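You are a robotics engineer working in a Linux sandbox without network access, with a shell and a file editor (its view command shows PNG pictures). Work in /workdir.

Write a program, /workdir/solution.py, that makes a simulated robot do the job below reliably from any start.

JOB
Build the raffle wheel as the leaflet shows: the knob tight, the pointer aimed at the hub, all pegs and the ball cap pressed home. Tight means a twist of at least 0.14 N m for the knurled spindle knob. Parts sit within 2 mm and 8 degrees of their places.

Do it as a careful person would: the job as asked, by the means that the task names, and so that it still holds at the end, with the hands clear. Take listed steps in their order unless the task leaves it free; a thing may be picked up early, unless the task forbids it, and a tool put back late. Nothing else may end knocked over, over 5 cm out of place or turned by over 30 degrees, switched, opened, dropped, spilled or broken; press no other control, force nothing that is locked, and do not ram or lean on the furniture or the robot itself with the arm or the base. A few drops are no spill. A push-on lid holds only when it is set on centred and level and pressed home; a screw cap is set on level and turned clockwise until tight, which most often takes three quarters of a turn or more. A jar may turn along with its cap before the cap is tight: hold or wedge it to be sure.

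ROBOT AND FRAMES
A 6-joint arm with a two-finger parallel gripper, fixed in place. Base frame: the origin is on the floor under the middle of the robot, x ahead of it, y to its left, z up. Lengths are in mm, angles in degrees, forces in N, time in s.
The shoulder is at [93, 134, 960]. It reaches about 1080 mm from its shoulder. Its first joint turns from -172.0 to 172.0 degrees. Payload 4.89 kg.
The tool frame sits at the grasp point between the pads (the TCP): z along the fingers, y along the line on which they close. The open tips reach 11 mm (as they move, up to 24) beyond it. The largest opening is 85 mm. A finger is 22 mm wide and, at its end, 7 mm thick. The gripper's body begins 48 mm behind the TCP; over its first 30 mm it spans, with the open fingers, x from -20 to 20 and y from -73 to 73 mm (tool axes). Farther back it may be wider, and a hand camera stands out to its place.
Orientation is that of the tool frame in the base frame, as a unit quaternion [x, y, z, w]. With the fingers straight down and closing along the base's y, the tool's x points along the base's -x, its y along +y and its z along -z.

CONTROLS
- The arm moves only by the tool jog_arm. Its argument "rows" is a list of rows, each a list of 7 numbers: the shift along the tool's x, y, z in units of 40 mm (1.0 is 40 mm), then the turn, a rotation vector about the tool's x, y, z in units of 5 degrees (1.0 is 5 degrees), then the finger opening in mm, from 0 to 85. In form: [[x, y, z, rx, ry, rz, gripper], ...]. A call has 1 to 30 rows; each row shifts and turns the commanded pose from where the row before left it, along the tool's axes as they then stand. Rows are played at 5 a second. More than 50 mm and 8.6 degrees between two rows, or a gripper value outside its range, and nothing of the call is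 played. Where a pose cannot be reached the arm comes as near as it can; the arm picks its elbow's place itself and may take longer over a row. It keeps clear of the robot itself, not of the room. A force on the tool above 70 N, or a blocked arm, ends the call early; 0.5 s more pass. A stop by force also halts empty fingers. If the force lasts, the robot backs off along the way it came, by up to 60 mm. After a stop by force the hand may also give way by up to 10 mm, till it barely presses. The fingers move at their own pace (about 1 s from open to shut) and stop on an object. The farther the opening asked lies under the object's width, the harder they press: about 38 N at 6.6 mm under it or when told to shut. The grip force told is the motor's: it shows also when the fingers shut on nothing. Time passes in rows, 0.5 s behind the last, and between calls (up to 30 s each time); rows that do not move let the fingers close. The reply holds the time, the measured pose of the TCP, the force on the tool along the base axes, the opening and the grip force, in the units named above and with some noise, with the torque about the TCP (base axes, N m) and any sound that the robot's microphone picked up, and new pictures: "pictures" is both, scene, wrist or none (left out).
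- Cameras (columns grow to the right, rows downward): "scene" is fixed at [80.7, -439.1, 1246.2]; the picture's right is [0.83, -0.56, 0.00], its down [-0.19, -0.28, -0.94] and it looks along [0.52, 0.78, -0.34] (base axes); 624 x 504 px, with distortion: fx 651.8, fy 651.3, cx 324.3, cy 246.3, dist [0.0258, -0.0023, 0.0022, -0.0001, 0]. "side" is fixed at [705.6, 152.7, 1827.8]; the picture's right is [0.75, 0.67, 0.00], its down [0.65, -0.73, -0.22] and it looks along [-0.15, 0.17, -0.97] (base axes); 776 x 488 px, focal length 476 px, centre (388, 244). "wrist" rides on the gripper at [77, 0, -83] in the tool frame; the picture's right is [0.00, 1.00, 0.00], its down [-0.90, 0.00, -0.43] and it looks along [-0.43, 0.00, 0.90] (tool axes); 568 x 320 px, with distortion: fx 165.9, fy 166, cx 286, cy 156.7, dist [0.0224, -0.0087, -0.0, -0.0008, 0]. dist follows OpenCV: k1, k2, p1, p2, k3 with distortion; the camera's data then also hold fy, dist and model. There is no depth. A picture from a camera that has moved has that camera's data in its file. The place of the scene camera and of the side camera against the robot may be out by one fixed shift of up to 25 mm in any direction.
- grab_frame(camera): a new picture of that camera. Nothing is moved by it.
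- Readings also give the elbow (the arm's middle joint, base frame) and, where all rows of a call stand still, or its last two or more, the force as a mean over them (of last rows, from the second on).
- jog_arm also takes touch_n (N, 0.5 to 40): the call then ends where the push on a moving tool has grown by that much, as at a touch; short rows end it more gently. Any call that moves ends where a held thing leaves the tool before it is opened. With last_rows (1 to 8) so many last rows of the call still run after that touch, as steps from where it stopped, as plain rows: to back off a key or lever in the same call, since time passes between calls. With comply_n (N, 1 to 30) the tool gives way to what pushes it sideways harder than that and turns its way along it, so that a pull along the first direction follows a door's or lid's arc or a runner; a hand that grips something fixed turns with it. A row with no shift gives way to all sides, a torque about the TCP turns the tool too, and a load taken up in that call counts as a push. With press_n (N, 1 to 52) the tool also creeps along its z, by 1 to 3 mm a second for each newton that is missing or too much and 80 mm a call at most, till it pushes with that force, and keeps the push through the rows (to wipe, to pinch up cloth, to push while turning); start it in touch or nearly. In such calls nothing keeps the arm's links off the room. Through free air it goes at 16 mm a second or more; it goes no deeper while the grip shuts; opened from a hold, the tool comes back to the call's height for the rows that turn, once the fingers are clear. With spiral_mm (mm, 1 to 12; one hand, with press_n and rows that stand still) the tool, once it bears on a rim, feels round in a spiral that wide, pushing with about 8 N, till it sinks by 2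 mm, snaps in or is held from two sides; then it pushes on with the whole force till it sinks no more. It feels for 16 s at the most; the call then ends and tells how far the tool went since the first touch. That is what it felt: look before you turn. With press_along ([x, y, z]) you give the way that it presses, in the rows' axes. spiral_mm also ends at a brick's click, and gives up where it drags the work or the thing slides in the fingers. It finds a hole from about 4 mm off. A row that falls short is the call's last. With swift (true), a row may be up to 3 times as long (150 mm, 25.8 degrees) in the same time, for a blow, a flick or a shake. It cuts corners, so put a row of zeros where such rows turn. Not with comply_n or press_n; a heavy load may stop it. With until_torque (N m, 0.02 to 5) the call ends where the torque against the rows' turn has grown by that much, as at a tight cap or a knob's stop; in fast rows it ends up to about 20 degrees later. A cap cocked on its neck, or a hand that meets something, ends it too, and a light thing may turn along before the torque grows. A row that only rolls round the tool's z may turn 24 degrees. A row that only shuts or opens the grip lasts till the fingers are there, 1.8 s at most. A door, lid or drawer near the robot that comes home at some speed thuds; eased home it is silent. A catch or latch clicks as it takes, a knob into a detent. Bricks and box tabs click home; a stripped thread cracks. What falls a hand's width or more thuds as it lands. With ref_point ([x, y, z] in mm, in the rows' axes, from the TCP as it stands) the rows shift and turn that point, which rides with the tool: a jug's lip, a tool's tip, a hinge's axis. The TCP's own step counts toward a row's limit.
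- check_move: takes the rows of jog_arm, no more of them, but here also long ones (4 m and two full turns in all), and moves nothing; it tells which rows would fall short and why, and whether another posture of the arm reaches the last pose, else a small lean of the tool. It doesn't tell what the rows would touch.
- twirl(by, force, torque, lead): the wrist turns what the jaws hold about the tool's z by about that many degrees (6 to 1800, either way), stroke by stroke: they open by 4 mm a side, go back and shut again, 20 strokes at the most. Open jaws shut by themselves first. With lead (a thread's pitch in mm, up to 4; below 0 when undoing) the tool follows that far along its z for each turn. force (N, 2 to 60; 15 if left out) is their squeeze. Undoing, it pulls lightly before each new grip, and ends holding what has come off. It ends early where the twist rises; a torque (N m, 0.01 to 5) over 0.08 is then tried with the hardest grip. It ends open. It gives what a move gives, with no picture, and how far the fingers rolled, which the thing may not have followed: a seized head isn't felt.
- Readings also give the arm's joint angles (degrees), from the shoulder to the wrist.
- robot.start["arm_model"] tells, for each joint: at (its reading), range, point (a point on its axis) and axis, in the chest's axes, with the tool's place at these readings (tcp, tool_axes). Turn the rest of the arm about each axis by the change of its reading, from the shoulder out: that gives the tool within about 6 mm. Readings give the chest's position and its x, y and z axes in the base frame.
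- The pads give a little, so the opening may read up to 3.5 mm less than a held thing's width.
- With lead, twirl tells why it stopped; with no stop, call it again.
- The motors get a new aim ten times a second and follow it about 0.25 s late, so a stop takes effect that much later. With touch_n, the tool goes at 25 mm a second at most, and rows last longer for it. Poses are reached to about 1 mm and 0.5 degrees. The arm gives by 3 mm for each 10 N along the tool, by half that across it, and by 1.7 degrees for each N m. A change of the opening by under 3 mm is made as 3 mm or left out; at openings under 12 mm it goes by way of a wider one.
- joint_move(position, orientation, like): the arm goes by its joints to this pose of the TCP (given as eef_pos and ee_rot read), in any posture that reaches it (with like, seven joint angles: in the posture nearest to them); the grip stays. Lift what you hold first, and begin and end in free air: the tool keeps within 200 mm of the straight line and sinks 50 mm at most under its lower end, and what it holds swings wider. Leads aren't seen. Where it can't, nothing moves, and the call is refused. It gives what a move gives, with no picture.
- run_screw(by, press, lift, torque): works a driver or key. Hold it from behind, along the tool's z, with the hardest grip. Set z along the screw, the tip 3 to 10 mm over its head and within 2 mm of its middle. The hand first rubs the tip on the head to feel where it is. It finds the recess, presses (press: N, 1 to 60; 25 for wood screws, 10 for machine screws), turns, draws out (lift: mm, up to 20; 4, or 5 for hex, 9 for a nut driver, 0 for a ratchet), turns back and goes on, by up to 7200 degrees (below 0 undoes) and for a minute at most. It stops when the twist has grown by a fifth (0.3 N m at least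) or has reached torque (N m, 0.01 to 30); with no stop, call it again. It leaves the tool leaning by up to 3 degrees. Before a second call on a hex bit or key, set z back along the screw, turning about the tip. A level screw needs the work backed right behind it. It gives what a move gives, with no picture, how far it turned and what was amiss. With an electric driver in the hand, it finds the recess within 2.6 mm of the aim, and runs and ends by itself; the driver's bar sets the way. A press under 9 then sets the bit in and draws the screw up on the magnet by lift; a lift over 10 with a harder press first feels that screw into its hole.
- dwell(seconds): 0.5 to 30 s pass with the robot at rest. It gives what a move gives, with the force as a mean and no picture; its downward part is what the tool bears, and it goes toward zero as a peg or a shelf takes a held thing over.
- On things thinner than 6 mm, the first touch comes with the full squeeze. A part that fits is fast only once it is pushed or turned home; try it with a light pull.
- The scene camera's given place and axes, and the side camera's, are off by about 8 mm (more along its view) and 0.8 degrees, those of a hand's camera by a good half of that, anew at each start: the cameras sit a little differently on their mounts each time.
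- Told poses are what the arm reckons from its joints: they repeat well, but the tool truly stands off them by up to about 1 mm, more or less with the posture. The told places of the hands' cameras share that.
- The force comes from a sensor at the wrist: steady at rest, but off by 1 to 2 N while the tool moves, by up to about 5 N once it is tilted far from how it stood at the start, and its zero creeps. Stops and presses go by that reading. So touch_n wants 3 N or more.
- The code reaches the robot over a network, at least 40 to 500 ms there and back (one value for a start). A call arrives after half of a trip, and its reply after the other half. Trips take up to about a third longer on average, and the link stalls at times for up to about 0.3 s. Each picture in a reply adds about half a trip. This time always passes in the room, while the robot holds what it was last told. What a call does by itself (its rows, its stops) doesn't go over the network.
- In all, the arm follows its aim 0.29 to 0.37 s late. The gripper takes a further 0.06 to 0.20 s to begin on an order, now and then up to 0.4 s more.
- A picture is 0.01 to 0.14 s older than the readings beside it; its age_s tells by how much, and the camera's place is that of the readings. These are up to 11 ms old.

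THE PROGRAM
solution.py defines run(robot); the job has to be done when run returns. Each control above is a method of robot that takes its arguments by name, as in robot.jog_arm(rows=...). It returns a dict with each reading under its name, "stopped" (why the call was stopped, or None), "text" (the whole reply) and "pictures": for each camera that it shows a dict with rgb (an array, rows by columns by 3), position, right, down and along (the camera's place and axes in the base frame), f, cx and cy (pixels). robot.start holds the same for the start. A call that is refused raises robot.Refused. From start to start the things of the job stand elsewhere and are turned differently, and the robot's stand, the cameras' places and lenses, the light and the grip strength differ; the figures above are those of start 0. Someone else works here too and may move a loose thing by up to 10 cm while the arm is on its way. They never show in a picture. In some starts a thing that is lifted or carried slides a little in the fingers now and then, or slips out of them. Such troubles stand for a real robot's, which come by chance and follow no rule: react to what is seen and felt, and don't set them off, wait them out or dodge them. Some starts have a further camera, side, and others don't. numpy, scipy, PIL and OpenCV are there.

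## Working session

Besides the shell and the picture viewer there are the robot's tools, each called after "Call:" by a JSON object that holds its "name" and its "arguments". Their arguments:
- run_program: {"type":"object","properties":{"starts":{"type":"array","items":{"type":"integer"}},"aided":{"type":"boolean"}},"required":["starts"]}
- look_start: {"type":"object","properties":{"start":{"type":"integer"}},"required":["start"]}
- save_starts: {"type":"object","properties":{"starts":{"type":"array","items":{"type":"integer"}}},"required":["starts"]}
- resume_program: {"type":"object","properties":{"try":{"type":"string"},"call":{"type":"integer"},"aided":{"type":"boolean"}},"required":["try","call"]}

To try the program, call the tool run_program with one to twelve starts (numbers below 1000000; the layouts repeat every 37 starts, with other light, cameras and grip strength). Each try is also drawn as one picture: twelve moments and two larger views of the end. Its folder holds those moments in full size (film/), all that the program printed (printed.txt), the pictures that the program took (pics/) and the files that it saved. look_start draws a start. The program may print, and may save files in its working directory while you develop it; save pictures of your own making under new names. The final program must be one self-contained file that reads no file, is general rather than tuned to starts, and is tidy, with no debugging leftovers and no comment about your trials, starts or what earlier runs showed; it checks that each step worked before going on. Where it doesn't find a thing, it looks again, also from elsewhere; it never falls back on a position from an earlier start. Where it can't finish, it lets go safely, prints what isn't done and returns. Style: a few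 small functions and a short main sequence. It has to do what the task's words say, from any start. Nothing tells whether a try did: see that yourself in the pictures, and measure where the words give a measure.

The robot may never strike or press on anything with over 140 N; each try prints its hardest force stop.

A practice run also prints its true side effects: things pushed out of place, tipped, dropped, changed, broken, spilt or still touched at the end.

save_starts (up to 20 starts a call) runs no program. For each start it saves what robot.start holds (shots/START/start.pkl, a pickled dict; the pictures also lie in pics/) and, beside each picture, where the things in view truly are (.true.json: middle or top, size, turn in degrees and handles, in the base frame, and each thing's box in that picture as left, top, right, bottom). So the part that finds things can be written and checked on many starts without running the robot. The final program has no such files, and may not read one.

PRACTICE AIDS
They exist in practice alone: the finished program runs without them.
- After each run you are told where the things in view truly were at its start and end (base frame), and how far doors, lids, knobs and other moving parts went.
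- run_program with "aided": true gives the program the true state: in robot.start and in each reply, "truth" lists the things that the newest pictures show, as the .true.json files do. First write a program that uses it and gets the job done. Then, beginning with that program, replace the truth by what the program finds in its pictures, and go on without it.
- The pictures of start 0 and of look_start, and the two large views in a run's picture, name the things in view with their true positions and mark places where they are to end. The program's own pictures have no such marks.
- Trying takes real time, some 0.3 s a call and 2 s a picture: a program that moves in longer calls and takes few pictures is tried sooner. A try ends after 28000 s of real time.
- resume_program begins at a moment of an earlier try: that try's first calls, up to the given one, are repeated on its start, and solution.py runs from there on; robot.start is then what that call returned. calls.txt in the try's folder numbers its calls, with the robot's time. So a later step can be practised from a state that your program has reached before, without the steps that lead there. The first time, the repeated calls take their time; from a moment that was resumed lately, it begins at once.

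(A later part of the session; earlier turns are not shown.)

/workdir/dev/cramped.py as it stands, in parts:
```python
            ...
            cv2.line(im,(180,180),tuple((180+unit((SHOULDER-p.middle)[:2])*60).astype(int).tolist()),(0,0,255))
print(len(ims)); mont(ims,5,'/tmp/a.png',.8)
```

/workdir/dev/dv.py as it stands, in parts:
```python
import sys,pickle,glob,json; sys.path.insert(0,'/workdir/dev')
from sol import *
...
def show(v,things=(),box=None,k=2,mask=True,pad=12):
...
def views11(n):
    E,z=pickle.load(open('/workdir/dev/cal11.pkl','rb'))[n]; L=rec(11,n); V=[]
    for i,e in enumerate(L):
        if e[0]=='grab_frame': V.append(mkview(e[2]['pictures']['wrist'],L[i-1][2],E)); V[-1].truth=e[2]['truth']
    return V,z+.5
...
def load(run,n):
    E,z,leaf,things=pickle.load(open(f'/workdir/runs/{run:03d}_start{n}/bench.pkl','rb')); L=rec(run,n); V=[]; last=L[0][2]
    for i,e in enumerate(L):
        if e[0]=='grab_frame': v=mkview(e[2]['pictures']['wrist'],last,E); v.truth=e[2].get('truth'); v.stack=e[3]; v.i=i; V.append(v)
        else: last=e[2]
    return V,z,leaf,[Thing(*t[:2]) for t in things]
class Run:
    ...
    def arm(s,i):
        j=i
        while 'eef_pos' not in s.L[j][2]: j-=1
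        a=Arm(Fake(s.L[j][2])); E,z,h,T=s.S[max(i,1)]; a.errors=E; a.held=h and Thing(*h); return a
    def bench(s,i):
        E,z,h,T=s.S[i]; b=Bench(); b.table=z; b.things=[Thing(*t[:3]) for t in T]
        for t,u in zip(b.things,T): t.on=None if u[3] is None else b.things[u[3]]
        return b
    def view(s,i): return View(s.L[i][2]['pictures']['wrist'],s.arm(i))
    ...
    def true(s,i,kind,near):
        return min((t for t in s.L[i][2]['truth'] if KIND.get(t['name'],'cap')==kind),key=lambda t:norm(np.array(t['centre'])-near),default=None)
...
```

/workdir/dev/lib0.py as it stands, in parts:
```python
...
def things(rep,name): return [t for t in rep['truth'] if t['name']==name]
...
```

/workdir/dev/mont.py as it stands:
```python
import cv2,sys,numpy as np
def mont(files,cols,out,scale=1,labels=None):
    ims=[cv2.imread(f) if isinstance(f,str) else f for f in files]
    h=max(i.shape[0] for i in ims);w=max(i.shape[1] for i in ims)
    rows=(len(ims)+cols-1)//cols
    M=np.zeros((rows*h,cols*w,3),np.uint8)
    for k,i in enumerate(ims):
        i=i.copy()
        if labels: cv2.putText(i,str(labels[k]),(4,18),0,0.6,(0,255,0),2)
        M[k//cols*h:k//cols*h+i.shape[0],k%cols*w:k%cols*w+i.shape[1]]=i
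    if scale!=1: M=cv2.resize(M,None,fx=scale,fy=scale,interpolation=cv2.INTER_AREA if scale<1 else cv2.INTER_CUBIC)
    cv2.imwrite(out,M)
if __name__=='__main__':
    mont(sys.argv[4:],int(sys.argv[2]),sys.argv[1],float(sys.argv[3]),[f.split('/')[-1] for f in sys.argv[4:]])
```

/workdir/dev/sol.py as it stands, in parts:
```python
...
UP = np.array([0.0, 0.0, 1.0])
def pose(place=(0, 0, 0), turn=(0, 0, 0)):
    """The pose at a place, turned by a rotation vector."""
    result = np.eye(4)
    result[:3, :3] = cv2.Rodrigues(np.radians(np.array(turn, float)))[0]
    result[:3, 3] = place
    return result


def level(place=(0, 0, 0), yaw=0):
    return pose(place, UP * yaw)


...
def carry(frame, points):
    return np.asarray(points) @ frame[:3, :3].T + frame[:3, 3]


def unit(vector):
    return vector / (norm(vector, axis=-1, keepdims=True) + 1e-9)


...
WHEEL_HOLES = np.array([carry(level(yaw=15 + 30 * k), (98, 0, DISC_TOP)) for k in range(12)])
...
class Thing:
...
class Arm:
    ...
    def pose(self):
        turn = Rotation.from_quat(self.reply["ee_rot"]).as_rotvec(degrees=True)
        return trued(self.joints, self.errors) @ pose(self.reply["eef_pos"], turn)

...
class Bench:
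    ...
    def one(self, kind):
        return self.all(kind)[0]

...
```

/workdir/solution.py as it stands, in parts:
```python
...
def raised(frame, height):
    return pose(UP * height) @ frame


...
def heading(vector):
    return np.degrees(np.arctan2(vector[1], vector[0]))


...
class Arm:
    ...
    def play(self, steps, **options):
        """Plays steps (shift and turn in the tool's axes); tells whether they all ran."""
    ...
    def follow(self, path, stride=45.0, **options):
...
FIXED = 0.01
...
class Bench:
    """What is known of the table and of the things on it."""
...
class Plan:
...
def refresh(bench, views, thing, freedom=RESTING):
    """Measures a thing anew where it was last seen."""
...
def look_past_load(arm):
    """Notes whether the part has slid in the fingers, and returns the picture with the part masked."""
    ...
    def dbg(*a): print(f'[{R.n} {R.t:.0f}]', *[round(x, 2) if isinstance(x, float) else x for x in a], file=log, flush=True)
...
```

```bash
cd /workdir && cat > /tmp/v1.py <<'E'
import sys; sys.path.insert(0,'/workdir/dev')
from dv import *
ims=[]
for n,calls in ((107,(175,180,185,190)),(109,(224,229,234,247,252,257))):
    R=Run(15,n)
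    for i in calls:
        if R.L[i][0]!='grab_frame': print(n,i,R.L[i][0]); continue
        v=R.view(i); a=R.arm(i); b=R.bench(i)
        th=[Thing('peg',a.pose@a.held.pose)] if a.held else []
        im=show(v,th+[b.one('wheel')],box=[236,120,336,220],k=4,mask=False)
        cv2.putText(im,f'{n}/{i}',(5,15),0,.5,(0,0,255),1)
        ims.append(im)
        if a.held: print(n,i,a.held.pose[:3,3],a.held.pose[:3,2])
while len(ims)%4: ims.append(ims[0]*0)
cv2.imwrite('/tmp/a.png',np.vstack([np.hstack(ims[k:k+4]) for k in range(0,len(ims),4)]))
E
python /tmp/v1.py
```

```text
107 180 [-19.67  -0.    35.25] [ 0.87 -0.   -0.5 ]
107 185 [-19.67  -0.    35.25] [ 0.87 -0.   -0.5 ]
107 190 [-19.67  -0.    35.25] [ 0.87 -0.   -0.5 ]
109 229 [-19.33  -0.    33.96] [ 0.87  0.   -0.5 ]
109 234 [-19.33  -0.    33.96] [ 0.87  0.   -0.5 ]
109 247 [-19.     0.    33.54] [ 0.87 -0.01 -0.5 ]
109 252 [-19.     0.    33.54] [ 0.87 -0.01 -0.5 ]
109 257 [-19.     0.    33.54] [ 0.87 -0.01 -0.5 ]
```

View /tmp/a.png

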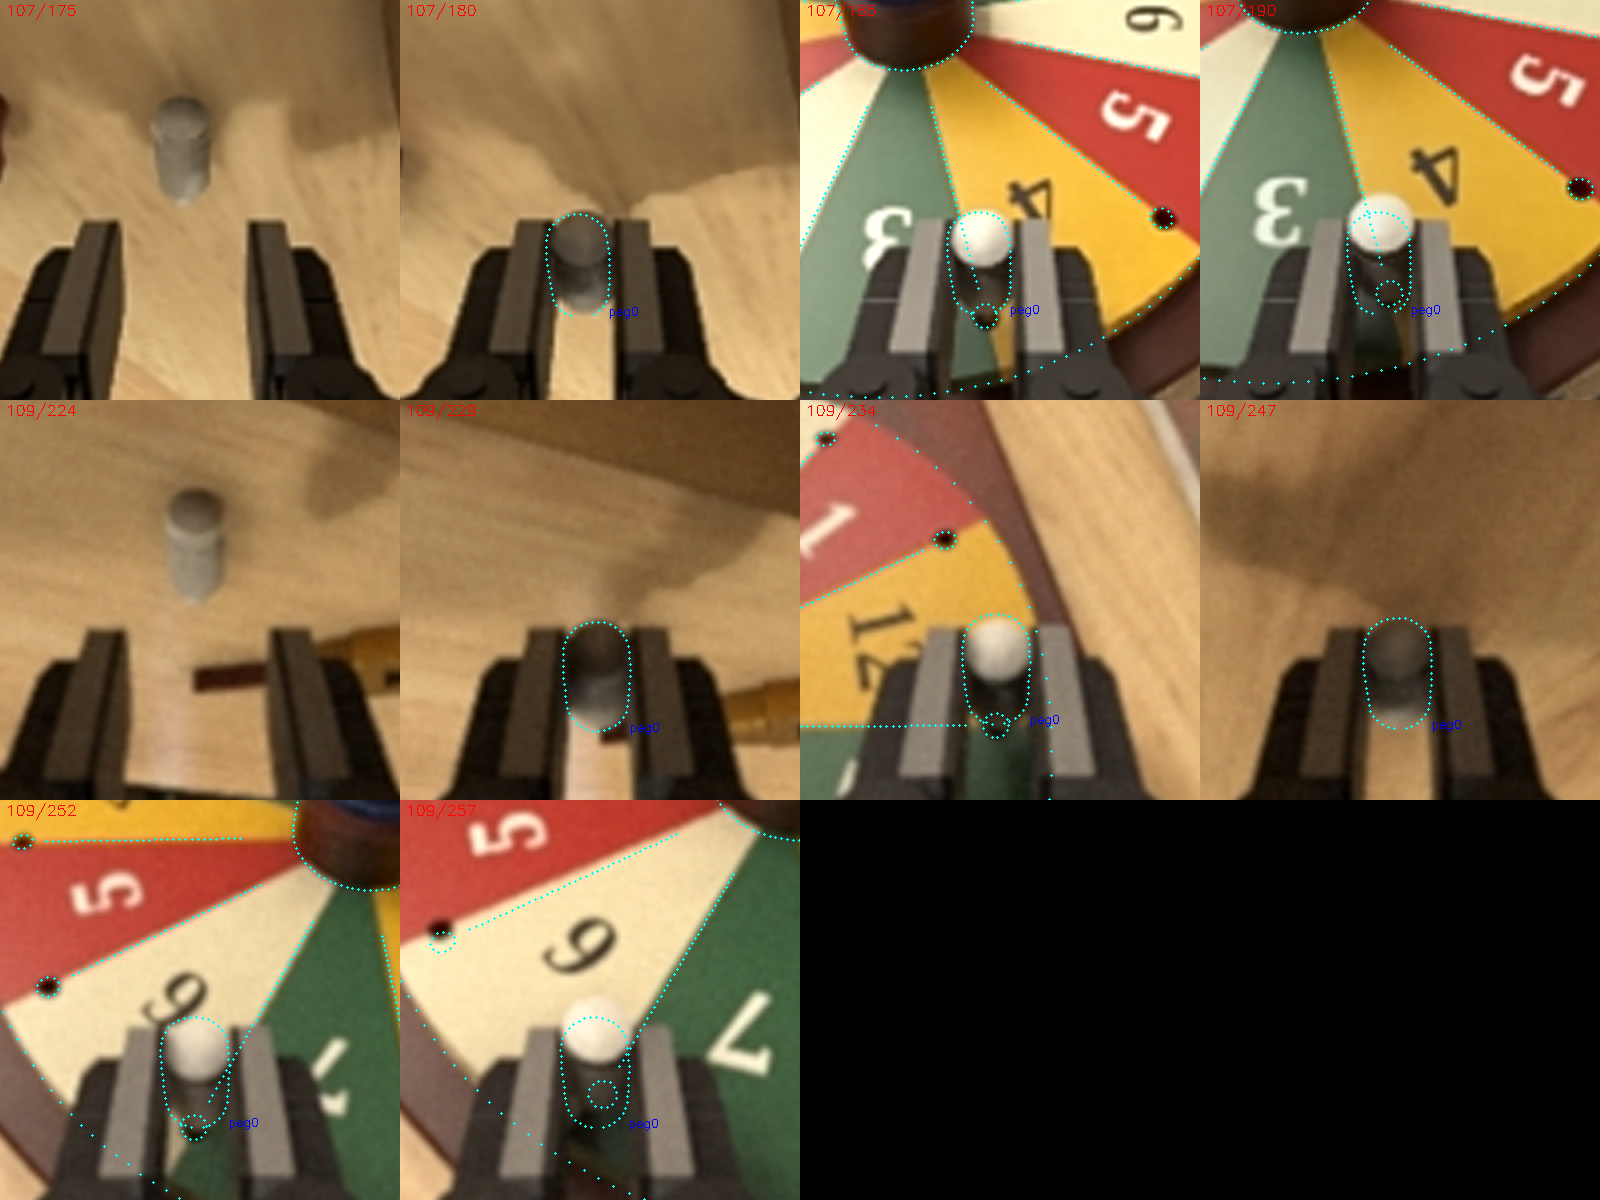

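```bash
cd /workdir && cat > /tmp/v2.py <<'E'
import sys; sys.path.insert(0,'/workdir/dev')
from dv import *
for n in (106,107,108,109,110,112,113,114,115,117):
    R=Run(15,n); last=-99
    for i,e in enumerate(R.L):
        if 'pick_up' in e[3]: last=i
        if 'snaps_in' in e[3] and i-last<=10 and 'snaps_in' not in R.L[i-1][3]:
            a=R.arm(i); P=a.pose@a.held.pose; s=f'{n} {i} lean {np.degrees(np.arccos(-a.pose[2,2])):.0f} grip {inv(a.held.pose)[:3,3].round(0)} '
            for j in (i,i+1,i+2):
                if 'snaps_in' not in R.L[j][3]: break
                t=R.true(j,'peg',carry(P,(0,0,16))); w=R.true(j,'wheel',P[:3,3]); aj=R.arm(j); Pj=aj.pose@a.held.pose
                if t is None or norm(t['centre']-carry(Pj,(0,0,16)))>20: s+='| - '; continue
                d=(t['centre']-carry(Pj,(0,0,16.5)))
                s+=f"| foot {t['foot_top_z'][0]:.0f} tilt {t['tilt']:.0f} w{w['tilt']:.0f} slid {d[2]:.1f} F{R.L[j][2]['force'][2]:.0f} {R.L[j][2].get('heard','')!s:.12}"
            print(s)
print(R.L[i][2].keys()); print(t); print(w)
E
python /tmp/v2.py
```

```text
106 251 lean 60 grip [21.  0. 35.] | foot 790 tilt 0 w2 slid -1.1 F3 | foot 784 tilt 3 w2 slid 6.9 F15 | foot 783 tilt 3 w2 slid 7.1 F40 
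106 372 lean 60 grip [21. -0. 36.] | foot 789 tilt 1 w2 slid -0.4 F3 | foot 788 tilt 4 w2 slid 8.0 F16 | foot 788 tilt 6 w2 slid 11.8 F35 
107 186 lean 60 grip [21.  0. 35.] | foot 790 tilt 1 w2 slid 1.3 F1 | foot 784 tilt 5 w2 slid 7.8 F16 | foot 783 tilt 6 w3 slid 8.2 F47 
107 306 lean 60 grip [21.  0. 34.] | foot 790 tilt 1 w2 slid 1.7 F1 | foot 784 tilt 2 w2 slid 7.3 F19 | foot 783 tilt 3 w2 slid 7.4 F54 
107 426 lean 57 grip [23. -1. 34.] | foot 790 tilt 3 w1 slid 0.4 F2 | foot 789 tilt 11 w2 slid 10.3 F3 | foot 788 tilt 10 w2 slid 10.2 F36 
107 546 lean 60 grip [21.  0. 33.] | foot 790 tilt 0 w2 slid 1.1 F2 | foot 790 tilt 0 w2 slid 11.0 F3 | foot 789 tilt 0 w2 slid 10.8 F40 
108 164 lean 60 grip [21.  0. 33.] | foot 790 tilt 2 w2 slid 1.5 F1 | foot 785 tilt 8 w2 slid 7.1 F4 | foot 783 tilt 8 w2 slid 7.5 F41 
108 308 lean 60 grip [21. -0. 36.] | foot 791 tilt 0 w2 slid 2.7 F0 | foot 789 tilt 5 w2 slid 14.3 F14 | foot 789 tilt 5 w2 slid 15.3 F44 
108 428 lean 60 grip [21.  0. 35.] | foot 790 tilt 1 w2 slid 2.1 F0 | foot 784 tilt 6 w2 slid 8.5 F16 | foot 783 tilt 6 w3 slid 8.8 F49 
109 235 lean 60 grip [20. -0. 34.] | foot 787 tilt 0 w2 slid 0.6 F-1 | foot 781 tilt 1 w2 slid 4.1 F17 snap
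109 253 lean 60 grip [19.  0. 33.] | foot 790 tilt 1 w2 slid -0.6 F-1 | foot 784 tilt 6 w2 slid 7.0 F17 | foot 783 tilt 6 w3 slid 7.0 F50 
109 373 lean 60 grip [19.  0. 34.] | foot 788 tilt 0 w2 slid 0.7 F0 | foot 781 tilt 3 w2 slid 3.7 F16 snap
109 403 lean 60 grip [19. -0. 34.] | foot 790 tilt 3 w2 slid 0.5 F-2 | foot 785 tilt 5 w2 slid 3.6 F1 | foot 783 tilt 6 w2 slid 7.6 F37 
109 523 lean 46 grip [19. -0. 38.] | foot 791 tilt 2 w2 slid -1.6 F-1 | foot 789 tilt 7 w2 slid 10.3 F17 | foot 789 tilt 6 w2 slid 14.6 F42 
110 165 lean 60 grip [21. -0. 35.] | foot 789 tilt 1 w2 slid 0.6 F-0 | foot 781 tilt 1 w2 slid 3.3 F18 snap
110 183 lean 60 grip [21. -0. 34.] | foot 790 tilt 2 w2 slid 0.7 F6 | foot 790 tilt 2 w2 slid 2.4 F5 
110 211 lean 60 grip [21.  0. 34.] | foot 789 tilt 1 w2 slid -0.9 F-1 | foot 780 tilt 2 w2 slid 1.4 F18 snap
110 229 lean 31 grip [ 0.  8. 41.] | foot 790 tilt 1 w2 slid 0.7 F2 | foot 790 tilt 4 w2 slid 2.0 F2 
110 360 lean 60 grip [21.  0. 34.] | foot 791 tilt 1 w2 slid 0.8 F5 | foot 790 tilt 4 w1 slid 3.7 F4 | foot 786 tilt 23 w2 slid 10.7 F38 
110 480 lean 60 grip [21. -0. 35.] | foot 791 tilt 0 w2 slid 3.0 F6 | foot 789 tilt 4 w2 slid 12.4 F23 | foot 789 tilt 4 w3 slid 13.5 F54 
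110 600 lean 60 grip [21.  0. 34.] | foot 790 tilt 0 w2 slid 1.5 F6 | foot 790 tilt 1 w2 slid 4.5 F6 | foot 789 tilt 0 w2 slid 13.2 F38 
112 244 lean 44 grip [20. -0. 36.] | foot 789 tilt 1 w2 slid 0.4 F-1 | foot 780 tilt 4 w2 slid 2.3 F14 snap
112 321 lean 47 grip [19.  0. 37.] | foot 789 tilt 2 w2 slid 0.9 F2 | foot 784 tilt 6 w2 slid 3.8 F18 | foot 783 tilt 6 w2 slid 5.1 F45 
112 441 lean 60 grip [21. -0. 33.] | foot 790 tilt 0 w2 slid 0.8 F-2 | foot 785 tilt 1 w2 slid 5.7 F-1 | foot 785 tilt 1 w2 slid 6.0 F2 
112 562 lean 60 grip [21. -0. 33.] | foot 788 tilt 1 w2 slid -0.1 F2 | foot 785 tilt 2 w2 slid 4.9 F17 | foot 784 tilt 2 w2 slid 5.9 F42 
113 162 lean 60 grip [21. -0. 34.] | foot 790 tilt 1 w2 slid 0.5 F1 | foot 790 tilt 5 w2 slid 1.7 F2 
113 281 lean 60 grip [21. -0. 34.] | - | - | - 
113 401 lean 59 grip [21. -0. 34.] | foot 789 tilt 2 w2 slid -0.1 F0 | foot 782 tilt 2 w1 slid 0.8 F0 snap
113 419 lean 60 grip [21.  0. 33.] | - | - 
113 437 lean 60 grip [21.  0. 33.] | foot 790 tilt 1 w2 slid 0.5 F-1 | foot 781 tilt 1 w2 slid 1.3 F4 snap
113 525 lean 60 grip [21.  0. 33.] | foot 790 tilt 0 w2 slid 0.8 F2 | foot 790 tilt 1 w2 slid 1.6 F1 
113 552 lean 60 grip [21. -0. 33.] | foot 791 tilt 1 w2 slid -0.3 F6 | foot 790 tilt 1 w2 slid 1.0 F4 | foot 789 tilt 3 w2 slid 9.9 F32 
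114 277 lean 45 grip [19. -0. 38.] | foot 790 tilt 1 w2 slid -1.0 F2 | foot 790 tilt 0 w2 slid 9.5 F16 | foot 789 tilt 1 w2 slid 12.5 F34 
114 453 lean 60 grip [21. -0. 34.] | foot 790 tilt 1 w2 slid -1.2 F1 | foot 781 tilt 2 w2 slid 0.8 F16 snap
114 471 lean 46 grip [19.  0. 38.] | foot 790 tilt 1 w2 slid -0.2 F2 | foot 789 tilt 2 w2 slid 9.1 F16 | foot 788 tilt 3 w2 slid 11.2 F37 
115 176 lean 43 grip [19.  1. 39.] | foot 790 tilt 2 w2 slid -0.2 F4 | foot 787 tilt 22 w2 slid 11.1 F15 | foot 786 tilt 22 w2 slid 10.7 F41 
115 296 lean 60 grip [21. -0. 34.] | foot 790 tilt 0 w2 slid 0.4 F-6 | foot 790 tilt 2 w2 slid 11.8 F-4 | foot 789 tilt 1 w2 slid 12.0 F33 
115 416 lean 60 grip [21. -0. 34.] | foot 791 tilt 1 w2 slid 0.3 F-7 | foot 788 tilt 12 w2 slid 11.0 F8 | foot 788 tilt 12 w2 slid 11.3 F45 
115 536 lean 60 grip [21. -0. 34.] | foot 786 tilt 1 w2 slid 0.2 F2 | foot 784 tilt 5 w2 slid 6.2 F14 | foot 783 tilt 5 w2 slid 6.3 F50 
117 189 lean 45 grip [19.  1. 38.] | foot 789 tilt 0 w2 slid 1.8 F0 | foot 781 tilt 0 w2 slid 2.2 F16 snap
117 219 lean 61 grip [20. -0. 34.] | foot 790 tilt 1 w2 slid 0.2 F1 | foot 781 tilt 1 w2 slid 3.6 F19 snap
117 238 lean 60 grip [21. -0. 35.] | foot 790 tilt 0 w2 slid 1.6 F6 | foot 790 tilt 1 w2 slid 12.2 F21 | foot 789 tilt 0 w2 slid 14.6 F51 
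117 358 lean 60 grip [21. -0. 35.] | foot 790 tilt 0 w2 slid 1.8 F5 | foot 790 tilt 1 w2 slid 12.9 F21 | foot 789 tilt 1 w2 slid 14.2 F53 
117 478 lean 60 grip [21. -0. 35.] | foot 791 tilt 0 w2 slid 1.8 F6 | foot 790 tilt 1 w2 slid 12.5 F22 | foot 789 tilt 3 w2 slid 14.8 F46 
117 598 lean 60 grip [20. -0. 34.] | foot 787 tilt 1 w2 slid 1.4 F5 | foot 781 tilt 2 w2 slid 1.9 F23 snap
117 617 lean 45 grip [19.  0. 38.] | - | - | - 
dict_keys(['stopped', 'text', 'time_s', 'eef_pos', 'ee_rot', 'force', 'ft_torque', 'width', 'gripper_force', 'joint angles', 'elbow', "joints allow a turn about the tool's z of", 'chest position', 'chest axes', 'stops so far', 'truth', 'pictures'])
{'name': 'wheel peg', 'centre': [402.0, 373.0, 803.0], 'size': [12.0, 12.0, 33.0], 'yaw': 106.0, 'tilt': 2, 'foot_top_z': [786.0, 820.0]}
{'name': 'number wheel', 'centre': [475.0, 439.0, 797.0], 'size': [220.0, 220.0, 32.0], 'yaw': 27.0, 'tilt': 2, 'foot_top_z': [776.0, 819.0]}
```

```bash
cd /workdir
cat > /tmp/v3.py <<'E'
import sys; sys.path.insert(0,'/workdir/dev')
from dv import *
rows=[]
for n in (106,107,108,109,110,112,113,114,115,117):
    R=Run(15,n); last=-99
    for i,e in enumerate(R.L):
        if 'pick_up' in e[3]: last=i
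        if 'snaps_in' in e[3] and i-last<=10 and 'snaps_in' not in R.L[i-1][3]:
            a=R.arm(i); P=a.pose@a.held.pose; W=R.bench(i).one('wheel'); H=carry(W.pose,WHEEL_HOLES); h=H[norm(H-P[:3,3],axis=1).argmin()]
            u=unit(a.pose[:3,2]*(1,1,0)); B=np.array([u,np.cross(UP,u)]); rad=unit((h-W.pose[:3,3])*(1,1,0))
            t=R.true(i+1,'peg',carry(P,(0,0,16)))
            if norm(t['centre'][:2]-P[:2,3])>10: continue
            hit=t['foot_top_z'][0]<786.5
            ds=[]
            for j in range(last+2,i):
                if R.L[j][0]!='grab_frame' and j>last+2:
                    aj=R.arm(j); Pj=aj.pose@a.held.pose; tj=R.true(j,'peg',carry(Pj,(0,0,16))); 
                    if Pj[2,2]>.99: ds.append(tj['centre']-carry(Pj,(0,0,16.5)))
            d=np.mean(ds,0); w=R.true(i-1,'wheel',h); t0=R.true(i,'peg',carry(P,(0,0,16))); tp=R.true(i-1,'peg',carry(P,(0,0,30)))
            Ht=carry(level(w['centre'],w['yaw']),WHEEL_HOLES); ht=Ht[norm(Ht-h,axis=1).argmin()]
            e1=B@(P[:3,3]-h); e2=B@d; e3=B@(ht-h); tot=e1+e2-e3
            print(n,i,'HIT ' if hit else 'miss',f'lean {np.degrees(np.arccos(-a.pose[2,2])):.0f} aim',e1,'peg',e2,'hole',e3,'tot',tot,'rad %.1f'%(tot@B@rad), 'raddir',B@rad,'tilt',tp['tilt'])
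            rows.append([hit,*e1,*tot,tot@B@rad])
rows=np.array(rows)
for k in (0,1): print(k,rows[rows[:,0]==k].mean(0),rows[rows[:,0]==k].std(0))
E
python /tmp/v3.py
```

```text
106 251 HIT  lean 60 aim [ 0.58 -0.86] peg [-0.42 -0.4 ] hole [1.13 1.51] tot [-0.97 -2.78] rad -2.4 raddir [-0.26  0.97] tilt 1
106 372 miss lean 60 aim [0.38 0.63] peg [-0.68 -0.22] hole [0.46 0.35] tot [-0.76  0.06] rad 0.1 raddir [-0.26 -0.97] tilt 1
107 186 HIT  lean 60 aim [-0.1  -0.59] peg [0.33 0.01] hole [0.01 1.44] tot [ 0.22 -2.03] rad 0.3 raddir [-0.97 -0.26] tilt 1
107 306 HIT  lean 60 aim [-0.25 -0.26] peg [0.35 0.05] hole [-0.28  0.53] tot [ 0.38 -0.74] rad -0.6 raddir [-0.96  0.27] tilt 1
107 426 miss lean 57 aim [ 0.09 -0.24] peg [-1.07  0.29] hole [-0.65  0.82] tot [-0.32 -0.77] rad 0.8 raddir [-0.49 -0.87] tilt 3
107 546 miss lean 60 aim [-0.15  0.04] peg [ 0.1  -0.05] hole [0.44 0.89] tot [-0.49 -0.9 ] rad -1.0 raddir [0.26 0.96] tilt 0
108 164 HIT  lean 60 aim [0.03 0.02] peg [-0.06 -0.14] hole [0.51 0.1 ] tot [-0.55 -0.23] rad 0.5 raddir [-1.    0.02] tilt 1
108 308 miss lean 60 aim [-0.74  0.72] peg [-0.49  0.05] hole [ 0.54 -0.16] tot [-1.77  0.92] rad 2.0 raddir [-0.87  0.5 ] tilt 0
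108 428 HIT  lean 60 aim [-0.28 -0.66] peg [0.14 0.02] hole [ 0.25 -0.18] tot [-0.39 -0.47] rad 0.2 raddir [-0.96  0.26] tilt 0
109 235 HIT  lean 60 aim [-0.59 -0.02] peg [ 0.61 -0.1 ] hole [ 0.48 -0.17] tot [-0.46  0.05] rad -0.1 raddir [-0. -1.] tilt 0
109 253 HIT  lean 60 aim [-0.09  0.66] peg [ 0.94 -0.47] hole [ 0.21 -0.76] tot [0.65 0.94] rad -0.1 raddir [-0.86  0.51] tilt 1
109 373 HIT  lean 60 aim [-0.69  0.07] peg [ 1.46 -0.21] hole [0.77 0.82] tot [ 0.   -0.95] rad 0.7 raddir [-0.71 -0.71] tilt 0
109 403 HIT  lean 60 aim [-1.    0.08] peg [ 1.73 -0.03] hole [1.01 0.11] tot [-0.28 -0.06] rad -0.1 raddir [0.26 0.97] tilt 2
109 523 miss lean 46 aim [-0.98 -0.48] peg [ 2.66 -0.  ] hole [ 0.89 -0.35] tot [ 0.79 -0.13] rad -0.7 raddir [-0.71  0.71] tilt 2
110 165 HIT  lean 60 aim [-0.6   0.23] peg [-0.33 -0.19] hole [-1.64 -0.11] tot [0.72 0.15] rad -0.5 raddir [-0.49 -0.87] tilt 1
110 183 miss lean 60 aim [ 0.24 -0.31] peg [-0.47  0.28] hole [ 1.34 -0.19] tot [-1.57  0.16] rad 1.4 raddir [-0.87  0.5 ] tilt 1
110 211 HIT  lean 60 aim [0.39 0.63] peg [-0.28  0.35] hole [-1.22 -0.06] tot [1.33 1.05] rad 0.3 raddir [-0.5   0.87] tilt 0
110 229 miss lean 31 aim [0.08 0.13] peg [-0.98  0.13] hole [-0.2  -0.01] tot [-0.7   0.27] rad 0.7 raddir [-1.   -0.01] tilt 1
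110 360 miss lean 60 aim [-0.53 -0.58] peg [-0.42 -0.06] hole [2.33 0.65] tot [-3.28 -1.29] rad 0.4 raddir [ 0.25 -0.97] tilt 1
110 480 miss lean 60 aim [0.63 0.33] peg [-0.19  0.36] hole [1.56 1.35] tot [-1.12 -0.66] rad 1.3 raddir [-0.96 -0.27] tilt 0
110 600 miss lean 60 aim [-0.86 -0.07] peg [-0.04  0.5 ] hole [1.59 0.16] tot [-2.5   0.27] rad 0.4 raddir [-0.26 -0.97] tilt 1
112 244 HIT  lean 44 aim [ 0.33 -0.74] peg [-1.58 -0.09] hole [-1.16  0.11] tot [-0.09 -0.94] rad -0.1 raddir [-0.97  0.25] tilt 1
112 321 HIT  lean 47 aim [-0.12  0.53] peg [ 0.32 -0.52] hole [3.12 0.12] tot [-2.92 -0.11] rad -0.9 raddir [0.26 0.97] tilt 1
112 441 HIT  lean 60 aim [-1.14 -0.73] peg [-0.17  0.09] hole [-0.78 -0.7 ] tot [-0.54  0.06] rad 0.1 raddir [-0.  1.] tilt 0
112 562 HIT  lean 60 aim [ 0.11 -0.26] peg [2.08 0.48] hole [ 2.65 -0.38] tot [-0.46  0.6 ] rad 0.5 raddir [0.26 0.97] tilt 1
113 162 miss lean 60 aim [-1.  -0.4] peg [-0.34  0.04] hole [ 0.22 -0.96] tot [-1.57  0.6 ] rad 0.6 raddir [-0.  1.] tilt 1
113 401 HIT  lean 59 aim [-0.23 -0.77] peg [-0.56  0.06] hole [ 1.11 -0.66] tot [-1.9  -0.05] rad 0.5 raddir [-0.26  0.96] tilt 2
113 437 HIT  lean 60 aim [-0.67 -0.12] peg [-0.15  0.47] hole [-0.34 -0.6 ] tot [-0.48  0.95] rad -0.6 raddir [-0.51 -0.86] tilt 1
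113 525 miss lean 60 aim [-0.06 -0.29] peg [-0.15  0.14] hole [-0.28 -0.99] tot [0.07 0.84] rad 0.7 raddir [-0.5   0.86] tilt 1
113 552 miss lean 60 aim [-0.17 -0.4 ] peg [0.25 0.06] hole [ 1.04 -0.18] tot [-0.96 -0.16] rad 0.1 raddir [-0.26  0.96] tilt 1
114 277 miss lean 45 aim [-0.04  0.22] peg [-0.49 -0.28] hole [ 0.79 -0.12] tot [-1.32  0.06] rad 1.3 raddir [-0.97  0.25] tilt 0
114 453 HIT  lean 60 aim [-0.23  1.08] peg [-0.14 -0.53] hole [ 0.92 -0.31] tot [-1.28  0.86] rad 0.3 raddir [-0.7  -0.71] tilt 1
114 471 miss lean 46 aim [ 0.82 -0.04] peg [-0.51 -0.49] hole [ 0.81 -0.54] tot [-0.51  0.02] rad -0.1 raddir [ 0.26 -0.97] tilt 1
115 176 miss lean 43 aim [-0.28  0.34] peg [-0.79  0.3 ] hole [0.97 1.21] tot [-2.03 -0.57] rad -0.0 raddir [-0.25  0.97] tilt 2
115 296 miss lean 60 aim [-0.18 -0.26] peg [-0.1  -0.03] hole [1.46 0.38] tot [-1.75 -0.67] rad 1.5 raddir [-0.5  -0.86] tilt 1
115 416 miss lean 60 aim [-0.28 -0.15] peg [ 0.27 -0.  ] hole [ 2.07 -0.93] tot [-2.08  0.78] rad -1.3 raddir [ 0.26 -0.97] tilt 1
115 536 HIT  lean 60 aim [0.36 0.6 ] peg [-0.76  0.13] hole [ 0.24 -0.01] tot [-0.64  0.74] rad -0.3 raddir [-0.5  -0.87] tilt 0
117 189 HIT  lean 45 aim [-0.11  0.68] peg [-0.14 -0.5 ] hole [-0.33 -0.28] tot [0.08 0.45] rad 0.5 raddir [0.28 0.96] tilt 0
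117 219 HIT  lean 61 aim [-0.27  0.41] peg [ 0.67 -0.09] hole [0.11 0.49] tot [ 0.28 -0.17] rad 0.2 raddir [ 0.26 -0.97] tilt 1
117 238 miss lean 60 aim [-0.91  0.07] peg [-0.21  0.33] hole [ 1.06 -1.14] tot [-2.18  1.55] rad 2.5 raddir [-0.97  0.25] tilt 0
117 358 miss lean 60 aim [-0.24 -0.19] peg [-0.34  0.41] hole [2.07 0.03] tot [-2.64  0.18] rad 2.0 raddir [-0.71  0.7 ] tilt 0
117 478 miss lean 60 aim [-0.26 -0.55] peg [-0.04  0.4 ] hole [ 1.21 -0.87] tot [-1.52  0.72] rad 0.9 raddir [-0.86 -0.5 ] tilt 0
117 598 HIT  lean 60 aim [-0.05 -0.69] peg [ 1.19 -0.14] hole [ 1.29 -0.13] tot [-0.15 -0.7 ] rad 0.3 raddir [-0.97 -0.26] tilt 0
0 [ 0.   -0.21 -0.07 -1.34  0.06  0.65] [0.   0.49 0.36 0.95 0.69 0.96]
1 [ 1.   -0.21 -0.03 -0.34 -0.15 -0.06] [0.   0.43 0.57 0.88 0.94 0.66]
```

```bash
cd /workdir && cat dev/build.sh; cat src/f_bench.py src/h_plan.py; sed -n '232,242p' runs/015_start117/calls.txt | cut -c1-160
```

```text
#!/bin/bash
# build.sh [final|extra files...]; lines with dbg are dropped from the final build
cd /workdir; cat src/*.py > dev/sol.py
if [ "$1" = final ]; then grep -v dbg dev/sol.py > solution.py; else cat dev/sol.py "$@" dev/rec.py > solution.py; fi
printf '\n\ndef dbg(*a): pass\ndbg_bench = dbg\n' >> dev/sol.py
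# ---------------------------------------------------------------- keeping clear

CELL, MAP_REACH = 2, 1300
MAST = block(150, 170, 0, 2000, -300)  # the robot's own body, behind the arm


class Bench:
    """What is known of the table and of the things on it."""

    def __init__(self):
        self.table = 750.0  # a table's usual height, until it is measured
        self.leaflet = [block(MAP_REACH, MAP_REACH, 0, self.table + LEAFLET_TOP)]  # anywhere, until it is found
        self.things = []
        self.vacated = []  # places on the table where parts lay

    def all(self, kind):
        return [thing for thing in self.things if thing.kind == kind]

    def one(self, kind):
        return self.all(kind)[0]

    def steps_left(self):
        built = [thing.kind for thing in self.things if thing.built_in]
        return [kind for number, kind in enumerate(ORDER) if ORDER[:number].count(kind) >= built.count(kind)]

    def move(self, thing, motion):
        thing.pose = motion @ thing.pose
        for rider in self.things:
            if rider.on is thing:
                self.move(rider, motion)

    def relief(self, without=None, wary=False):
        """A wary relief allows for things having been shifted since they were seen."""
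        solids = [MAST] + self.leaflet + [solid for thing in self.things if thing is not without for solid in thing.solids]
        solids += [carry(base.pose, block(180, 105, 0, 82, 75)) for base in self.all("base") if wary]
        return Relief(self.table + 40 * wary, solids)


class Relief:
    """Height maps of the table top, in which everything is widened by a margin."""

    def __init__(self, table, solids):
        heights = np.full((2 * MAP_REACH // CELL,) * 2, table, np.float32)
        for solid in sorted(solids, key=lambda solid: solid[:, 2].max()):
            cv2.fillConvexPoly(heights, cv2.convexHull(self.cells(solid)), max(solid[:, 2].max(), table))
        self.maps = {margin: cv2.dilate(heights, cv2.getStructuringElement(cv2.MORPH_ELLIPSE, (margin + 1,) * 2))
                     for margin in (0, 2, 6, 12)}
        self.maps[50] = cv2.dilate(heights, np.ones((51, 51)))

    @staticmethod
    def cells(points):
        return ((points[..., :2] + MAP_REACH) / CELL + 0.5).clip(0, 2 * MAP_REACH // CELL - 1).astype(np.int32)

    def height(self, points, margin):
        cells = self.cells(points)
        return self.maps[margin][cells[..., 1], cells[..., 0]]

    def depth(self, points, margin):
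        """How deep the lowest of the points lies in anything."""
        return (self.height(points, margin) - points[..., 2]).max(-1)

    def check(self, tools, hand, margins):
        """For tool poses: the joint angles, and for each margin how deep hand or arm would be in anything."""
        tools = np.array(tools)
        joints, links = postures(tools)
        points = hand @ tools[:, :3, :3].transpose(0, 2, 1) + tools[:, None, :3, 3]
        return joints, np.maximum([self.depth(points, margin) for margin in margins], self.depth(links - 72 * UP, 50))

    def cost(self, tools, opening, headroom=0, held=None):
        """How cramped each tool pose is; infinite where it collides or, with that much headroom, is out of reach."""
        joints, depths = self.check(tools, hand_points(opening, held), (0, 2, 6, 12))
        above = postures(raised(np.array(tools), headroom))[0]
        stretched, folded = 30 - np.minimum(joints, above)[:, 2], np.maximum(joints, above)[:, 2] - 140
        cost = [100, 60, 15] @ (depths[1:] > 0) + 2 * np.maximum(stretched, folded).clip(0)
        return np.where((depths[0] < 0) & (folded < 14), cost, np.inf), joints


@cache
def box_surface(box):
    grid = np.array(list(product(*(np.linspace(low, high, int((high - low) / 12) + 2) for low, high in box))))
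    return grid[(grid[:, :, None] == np.array(box)).any((1, 2))]


def hand_points(opening, held=None):
    """Points over the surface of the hand and of what it holds, in the tool frame."""
    return np.vstack([box_surface(box) for box in hand_boxes(opening)] + (held.solids if held else []))


def arcs(start, goal):
    """Ways between two tool poses: turning either way round, and drawing in or straightening up on the way."""
    yaws = [heading(tool[:3, 1]) - 90 for tool in (start, goal)]
    leans = [turn_between(hand_pose(UP, yaw, 0), tool) for yaw, tool in zip(yaws, (start, goal))]
    inward = unit((SHOULDER - (start + goal)[:3, 3] / 2) * (1, 1, 0))
    short = wrap(yaws[1] - yaws[0])
    for draw, straighten, turn in product((0, 100, -100, 220, -220), (0, 1), (short, short - np.copysign(360, short))):
        swing = np.hypot(turn, norm(leans[1] - leans[0]) + straighten * 3 * max(map(norm, leans)))
        rows = int(max(np.hypot(norm((goal - start)[:3, 3]), 3.2 * draw) / 41, swing / 8.2)) + 1
        yield [hand_pose(((1 - t) * start + t * goal)[:3, 3] + inward * draw * np.sin(np.pi * t), yaws[0] + t * turn, 0)
               @ pose(turn=((1 - t) * leans[0] + t * leans[1]) * (1 - straighten * np.sin(np.pi * t)))
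               for t in np.linspace(0, 1, 2 * rows + 1)]


def travel(arm, bench, goal, settle=0, guarded=False):
    """Goes over everything to a pose and comes down on it, at least by settle; if guarded, a touch ends the descent."""
    relief, routes = bench.relief(wary=apart(arm.pose, goal) > 60), []
    hand = hand_points(max(arm.opening, arm.reply["width"]), arm.held)
    for path in map(np.array, sorted(arcs(arm.pose, raised(goal, settle)), key=len)):
        if routes and len(path) > min(routes, key=lambda route: route[0])[0]:
            break
        needed = path[:, 2, 3] + relief.check(path, hand, (12,))[1][0] + 12
        ramps = needed - 8 * np.maximum(np.abs(np.subtract.outer(*[range(len(path))] * 2)) - 3, 0)
        path[:, 2, 3] = np.maximum(path[:, 2, 3], ramps.max(1))
        joints = postures(path)[0][1:]
        joints = joints[np.isfinite(joints[:9, 0]).argmax():]  # the arm may begin just outside the range that is kept to
        if np.abs(np.diff(joints, axis=0, prepend=[arm.joints])).max() < 45:
            routes.append((len(path) + max(needed.max() - bench.table - 160, 0) / 4, path))
    if not routes:
        raise Setback("there is no free way for the arm")
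    path = min(routes, key=lambda route: route[0])[1]
    rise, fall = path[0, 2, 3] - arm.pose[2, 3], path[-1, 2, 3] - goal[2, 3]
    down = [raised(goal, height) for height in (fall, fall / 2, min(fall / 4, 3), 0) if fall > 2]
    over = [path[0]] * (2 if rise > 4 else 0) + list(path[2::2])
    if not (arm.follow(over) and arm.follow(down[1:], 5, touch_n=10) if guarded else arm.follow(over + down)):
        raise Setback(arm.reply["stopped"] or "the arm fell short")


def viewpoints(arm, bench, point, distance):
    """Tool poses that show a point just past the fingers, the steepest and nearest views first."""
    eye = np.array([77, 0, -83]) + distance * unit(np.array([-0.26, 0, 1]))
    choices = list(product(range(0, 360, 15), (10, -5, -17, -30, -42, -55)))
    tools = [hand_pose(point, yaw, lean) @ pose(-eye) for yaw, lean in choices]
    cost, joints = bench.relief(wary=True).cost(raised(np.array(tools), -10), arm.opening, 50)
    cost += [abs(lean + 17) for _, lean in choices] + 0.2 * np.nan_to_num(np.abs(joints - arm.joints).max(1))
    return [tools[i] for i in np.argsort(cost) if cost[i] < np.inf]


def look_at(arm, bench, point, distance=230, choice=0):
    for inward, farther in ((0, 0), (0, 70), (100, 0), (200, 70)):
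        tools = viewpoints(arm, bench, point + inward * unit((SHOULDER - point) * (1, 1, 0)), distance + farther)
        if tools:
            travel(arm, bench, tools[choice % len(tools)])
            break
    return arm.look()


# ---------------------------------------------------------------- choosing a grip

SLACKS = (12, 8, 5)  # by how much the open fingers are wider than the part, as far as there is room
CHANCE = np.random.default_rng(0)  # so that a second attempt differs from the first


@dataclass
class Plan:
    cost: float = np.inf
    grip: np.ndarray = None  # the tool's pose in the part's frame
    width: float = 0.0
    goal: np.ndarray = None  # where the part is taken


def cheapest(plans):
    return min(plans, key=lambda plan: plan.cost, default=Plan())


def symmetry(kind):
    """The turns about its axis that leave a part as good as it was."""
    return [level(yaw=yaw) for yaw in range(0, 360, SYMMETRY.get(kind, 15))]


def holds(part):
    """Ways to hold a part: a penalty, the point on its axis, the room below that, the width, and the hand's yaws."""
    along, room, width, _ = GRIPS[part.kind]
    if not part.lying:
        yaws = heading(part.pose[:, 0]) + np.arange(0, 360, {"pointer": 180, "pillar": 90}.get(part.kind, 15))
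        return [(0, along, room, width, yaws)]
    yaws, room = heading(part.pose[:, 2]) + np.array([0, 180]), min(room, width / 2 - 1.2)
    length = SOLIDS[part.kind][-1][:, 2].max()
    across = [(100 * (1 - share), share * along, room, width, yaws) for share in (1, 0.75, 0.45)]
    return across + [(80, length / 2, room, length, yaws + 90)]


def grasps(part, lean, along, room, width, yaws):
    """Tool poses that hold a part in the lowest corner of the pads."""
    sin, cos = abs(np.sin(np.radians(lean))), np.cos(np.radians(lean))
    inset = min(PAD, room / (2 * sin + 1e-9))
    in_pad = np.array([np.sign(lean) * (PAD - inset), 0, fingertip(width) - (room - inset * sin) / cos])
    return np.array([hand_pose(carry(part.pose, UP * along), yaw, lean) @ pose(-in_pad) for yaw in yaws])


def awkwardness(relief, kind, width, tools):
    """Besides being cramped, a tool pose is awkward when it leans otherwise than suits the kind of part."""
    cost, joints = relief.cost(tools, width + min(SLACKS), 70)
    cost += 70 * np.abs(tools[:, 2, 0] + np.sin(np.radians(GRIPS[kind][3]))) + CHANCE.uniform(0, 6, len(tools))
    return np.where(tools[:, 2, 2] < -0.45, cost, np.inf), np.nan_to_num(joints)


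def best_grip(arm, relief, part, goals, upright=False):
    """The easiest way to take a part to any of the goals."""
    best = Plan()
    for (penalty, along, room, width, yaws), lean in product(holds(part), [0] if upright else range(-45, 46, 15)):
        tools = grasps(part, lean, along, room, width, yaws)
        costs, joints = awkwardness(relief, part.kind, width, tools)
        costs += penalty + 0.1 * np.abs(joints - arm.joints).max(1)
        for pick in np.argsort(costs)[:2]:
            if costs[pick] < best.cost:
                grip = inv(part.pose) @ tools[pick]
                totals, ends = awkwardness(relief, part.kind, width, goals @ grip)
                totals = 1.5 * totals + costs[pick] + 0.1 * np.abs(ends - joints[pick]).max(1)
                best = cheapest([best, Plan(totals.min(), grip, width, goals[totals.argmin()])])
    return best


def widest_opening(relief, tool, width):
    return width + max(SLACKS, key=lambda slack: (slack == min(SLACKS) or relief.depth(carry(tool, hand_points(width + slack)), 2) < 0, slack))


def homes(bench, kind):
    """What a kind is fitted to, and the poses on that in which it is home."""
    if kind != "peg":
        return bench.one("base"), pose(SEATS[kind]) @ symmetry(kind)
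    wheel = bench.one("wheel")
    seats = [pose(hole - SHANK * UP) for hole in WHEEL_HOLES]
    empty = [seat for seat in seats if all(apart(peg.pose, wheel.pose @ seat) > 20 for peg in bench.all(kind) if peg.on is wheel)]
    return wheel, np.vstack([seat @ symmetry(kind) for seat in empty])


def best_stopover(arm, bench, part, goals):
    """The easiest way to lay a part where it can be taken to a goal; it rests where something lay before."""
    relief, best = bench.relief(without=part), Plan()
    for place, yaw in product([part.middle, *bench.vacated], range(0, 360, 45)):
        rest = level(place * (1, 1, 0), yaw) @ pose(-part.middle * (1, 1, 0)) @ part.pose
        resting = Thing(part.kind, raised(rest, bench.table - Thing(part.kind, rest).foot))
        if not part.on and relief.depth(np.vstack(resting.solids), 12) < 1:
            plan = best_grip(arm, relief, part, resting.pose[None])
            if plan.cost < best.cost:
                plan.cost += best_grip(arm, relief, resting, goals, part.kind == "knob").cost
                best = cheapest([best, plan])
    return best


232 618.0 s grab_frame
233 623.0 s jog_arm
234 623.2 s grab_frame
235 625.1 s jog_arm
236 628.0 s jog_arm
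237 628.3 s grab_frame
238 632.0 s jog_arm
239 635.5 s jog_arm
240 638.3 s jog_arm
241 640.3 s jog_arm
242 640.6 s grab_frame
```

```bash
cd /workdir && cat > dev/xres.py <<'E'
"xres.py run start call experiment.py : solution.py = program + restore(robot) with the state after that call + experiment"
import sys,os; sys.path.insert(0,'/workdir/dev')
from dv import *
run_,n,call=map(int,sys.argv[1:4]); R=Run(run_,n)
leaf=pickle.load(open(f'/workdir/runs/{run_:03d}_start{n}/bench.pkl','rb'))[2]
op=[e for e in R.L[:call+1] if e[0]=='jog_arm'][-1][1]['rows'][-1][6]
open('/tmp/restore.py','w').write(f'''

def restore(robot):
    import pickle
    (E, z, h, T), leaf = pickle.loads({pickle.dumps((R.S[call+1],leaf))!r})
    arm, bench = Arm(robot), Bench()
    arm.errors, arm.opening, arm.held = E, {op}, h and Thing(*h)
    if 'eef_pos' not in arm.reply: arm.reply = robot.dwell(seconds=0.5)
    arm.held_width = arm.reply['width']
    bench.table, bench.leaflet, bench.things = z, leaf, [Thing(*t[:3]) for t in T]
    for t, u in zip(bench.things, T): t.on = None if u[3] is None else bench.things[u[3]]
    return arm, bench

''')
os.system(f'/workdir/dev/build.sh /tmp/restore.py {sys.argv[4]}')
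E
cat > dev/x1.py <<'E'
def run(robot):
    arm, bench = restore(robot)
    wheel = bench.one('wheel')
    tip = lambda: (arm.pose @ arm.held.pose)[:3, 3]
    k = norm(carry(wheel.pose, WHEEL_HOLES) - tip(), axis=1).argmin()
    u = unit(arm.pose[:3, 2] * (1, 1, 0)); B = np.array([u, np.cross(UP, u), UP])
    R0 = arm.pose @ inv(arm.pose @ arm.held.pose)
    P0 = arm.pose @ arm.held.pose; yaw = heading(P0[:, 0])
    for du, dv in [(d, 0) for d in (-1, 0, .6, 1.2, 1.8, 2.4, 3, 4)] + [(1.6, d) for d in (-2, -1.4, -.7, .7, 1.4, 2)]:
        refresh(bench, [look_past_load(arm)], wheel, (20, 20, FIXED, FIXED, FIXED, 20))
        hole = carry(wheel.pose, WHEEL_HOLES[k])
        tool = level(hole + B.T @ (du, dv, 0), yaw) @ inv(arm.held.pose)
        arm.follow([raised(tool, 4)], 3)
        arm.follow([raised(tool, 2.5), raised(tool, 1)], 3)
        f0 = np.array(arm.reply['force']); t0 = np.array(arm.reply['ft_torque'])
        dbg('OFFSET', du, dv, B @ (tip() - hole))
        for step in (3, 1.2, 1.2, 1.2, 1.2, 1.2, 1.2):
            arm.play([np.r_[-UP * step @ tool[:3, :3], 0, 0, 0], np.zeros(6), np.zeros(6), np.zeros(6)])
            f = B @ (arm.reply['force'] - f0)
            t = min((t for t in arm.reply['truth'] if 'peg' in t['name']), key=lambda t: norm(t['centre'] - tip()))
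            dbg('    ', B @ (tip() - hole), f, B @ (arm.reply['ft_torque'] - t0), t['foot_top_z'][0], t['tilt'], arm.reply.get('heard', ''))
            if f[2] > 5: break
        if 'snap' in arm.heard: return
        arm.follow([raised(tool, 8)], 5)
E
python dev/xres.py 15 117 237 dev/x1.py
```

```text
(no output)
```

Call:
{"name": "resume_program", "arguments": {"try": "015_start117", "call": 237, "aided": true}}

```text
start 117: the program ran to its end; ended at 813 s after 125 calls; force stops 1, the hardest at 70 N; side effects: rw peg3 is still touched; picture: runs/016_start117/film.png
truly, at the start (base frame, mm): raffle wheel base middle [500.0, 440.0, 790.0], turned 0.0 degrees; brass thrust collar middle [703.0, 327.0, 755.0], turned -125.0 degrees; number wheel middle [161.0, 395.0, 766.0], turned 21.0 degrees; blue fibre washer middle [949.0, 370.0, 752.0], turned -36.0 degrees; green pillar middle [600.0, 271.0, 765.0], turned 44.0 degrees; brass pointer middle [743.0, 383.0, 755.0], turned -177.0 degrees; knurled spindle knob middle [772.0, 289.0, 760.0], turned -23.0 degrees; wheel peg middle [721.0, 459.0, 772.0], turned 0.0 degrees; wheel peg middle [767.0, 459.0, 772.0], turned 0.0 degrees; wheel peg middle [803.0, 398.0, 756.0], turned 111.0 degrees; wheel peg middle [820.0, 303.0, 756.0], turned -90.0 degrees; wheel peg middle [721.0, 505.0, 772.0], turned 0.0 degrees; wheel peg middle [767.0, 505.0, 772.0], turned 0.0 degrees; wheel peg middle [813.0, 505.0, 772.0], turned 0.0 degrees; wheel peg middle [873.0, 385.0, 756.0], turned 46.0 degrees; wheel peg middle [721.0, 551.0, 772.0], turned 0.0 degrees
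truly, at the end (base frame, mm): raffle wheel base middle [499.0, 439.0, 790.0], turned 0.0 degrees; brass thrust collar middle [474.0, 439.0, 776.0], turned -62.0 degrees; number wheel middle [474.0, 439.0, 797.0], turned 33.0 degrees; blue fibre washer middle [474.0, 439.0, 815.0], turned -72.0 degrees; green pillar middle [600.0, 271.0, 765.0], turned 44.0 degrees; brass pointer middle [743.0, 383.0, 755.0], turned -177.0 degrees; knurled spindle knob middle [474.0, 439.0, 829.0], turned 13.0 degrees; wheel peg middle [721.0, 459.0, 772.0], turned 0.0 degrees; wheel peg middle [767.0, 459.0, 772.0], turned 0.0 degrees; wheel peg middle [570.0, 418.0, 801.0], turned 91.0 degrees; wheel peg middle [501.0, 345.0, 817.0], turned -59.0 degrees; wheel peg middle [721.0, 505.0, 772.0], turned 0.0 degrees; wheel peg middle [767.0, 505.0, 772.0], turned 0.0 degrees; wheel peg middle [813.0, 505.0, 772.0], turned 0.0 degrees; wheel peg middle [409.0, 367.0, 801.0], turned 112.0 degrees; wheel peg middle [721.0, 551.0, 772.0], turned 0.0 degrees
cpu 3
```

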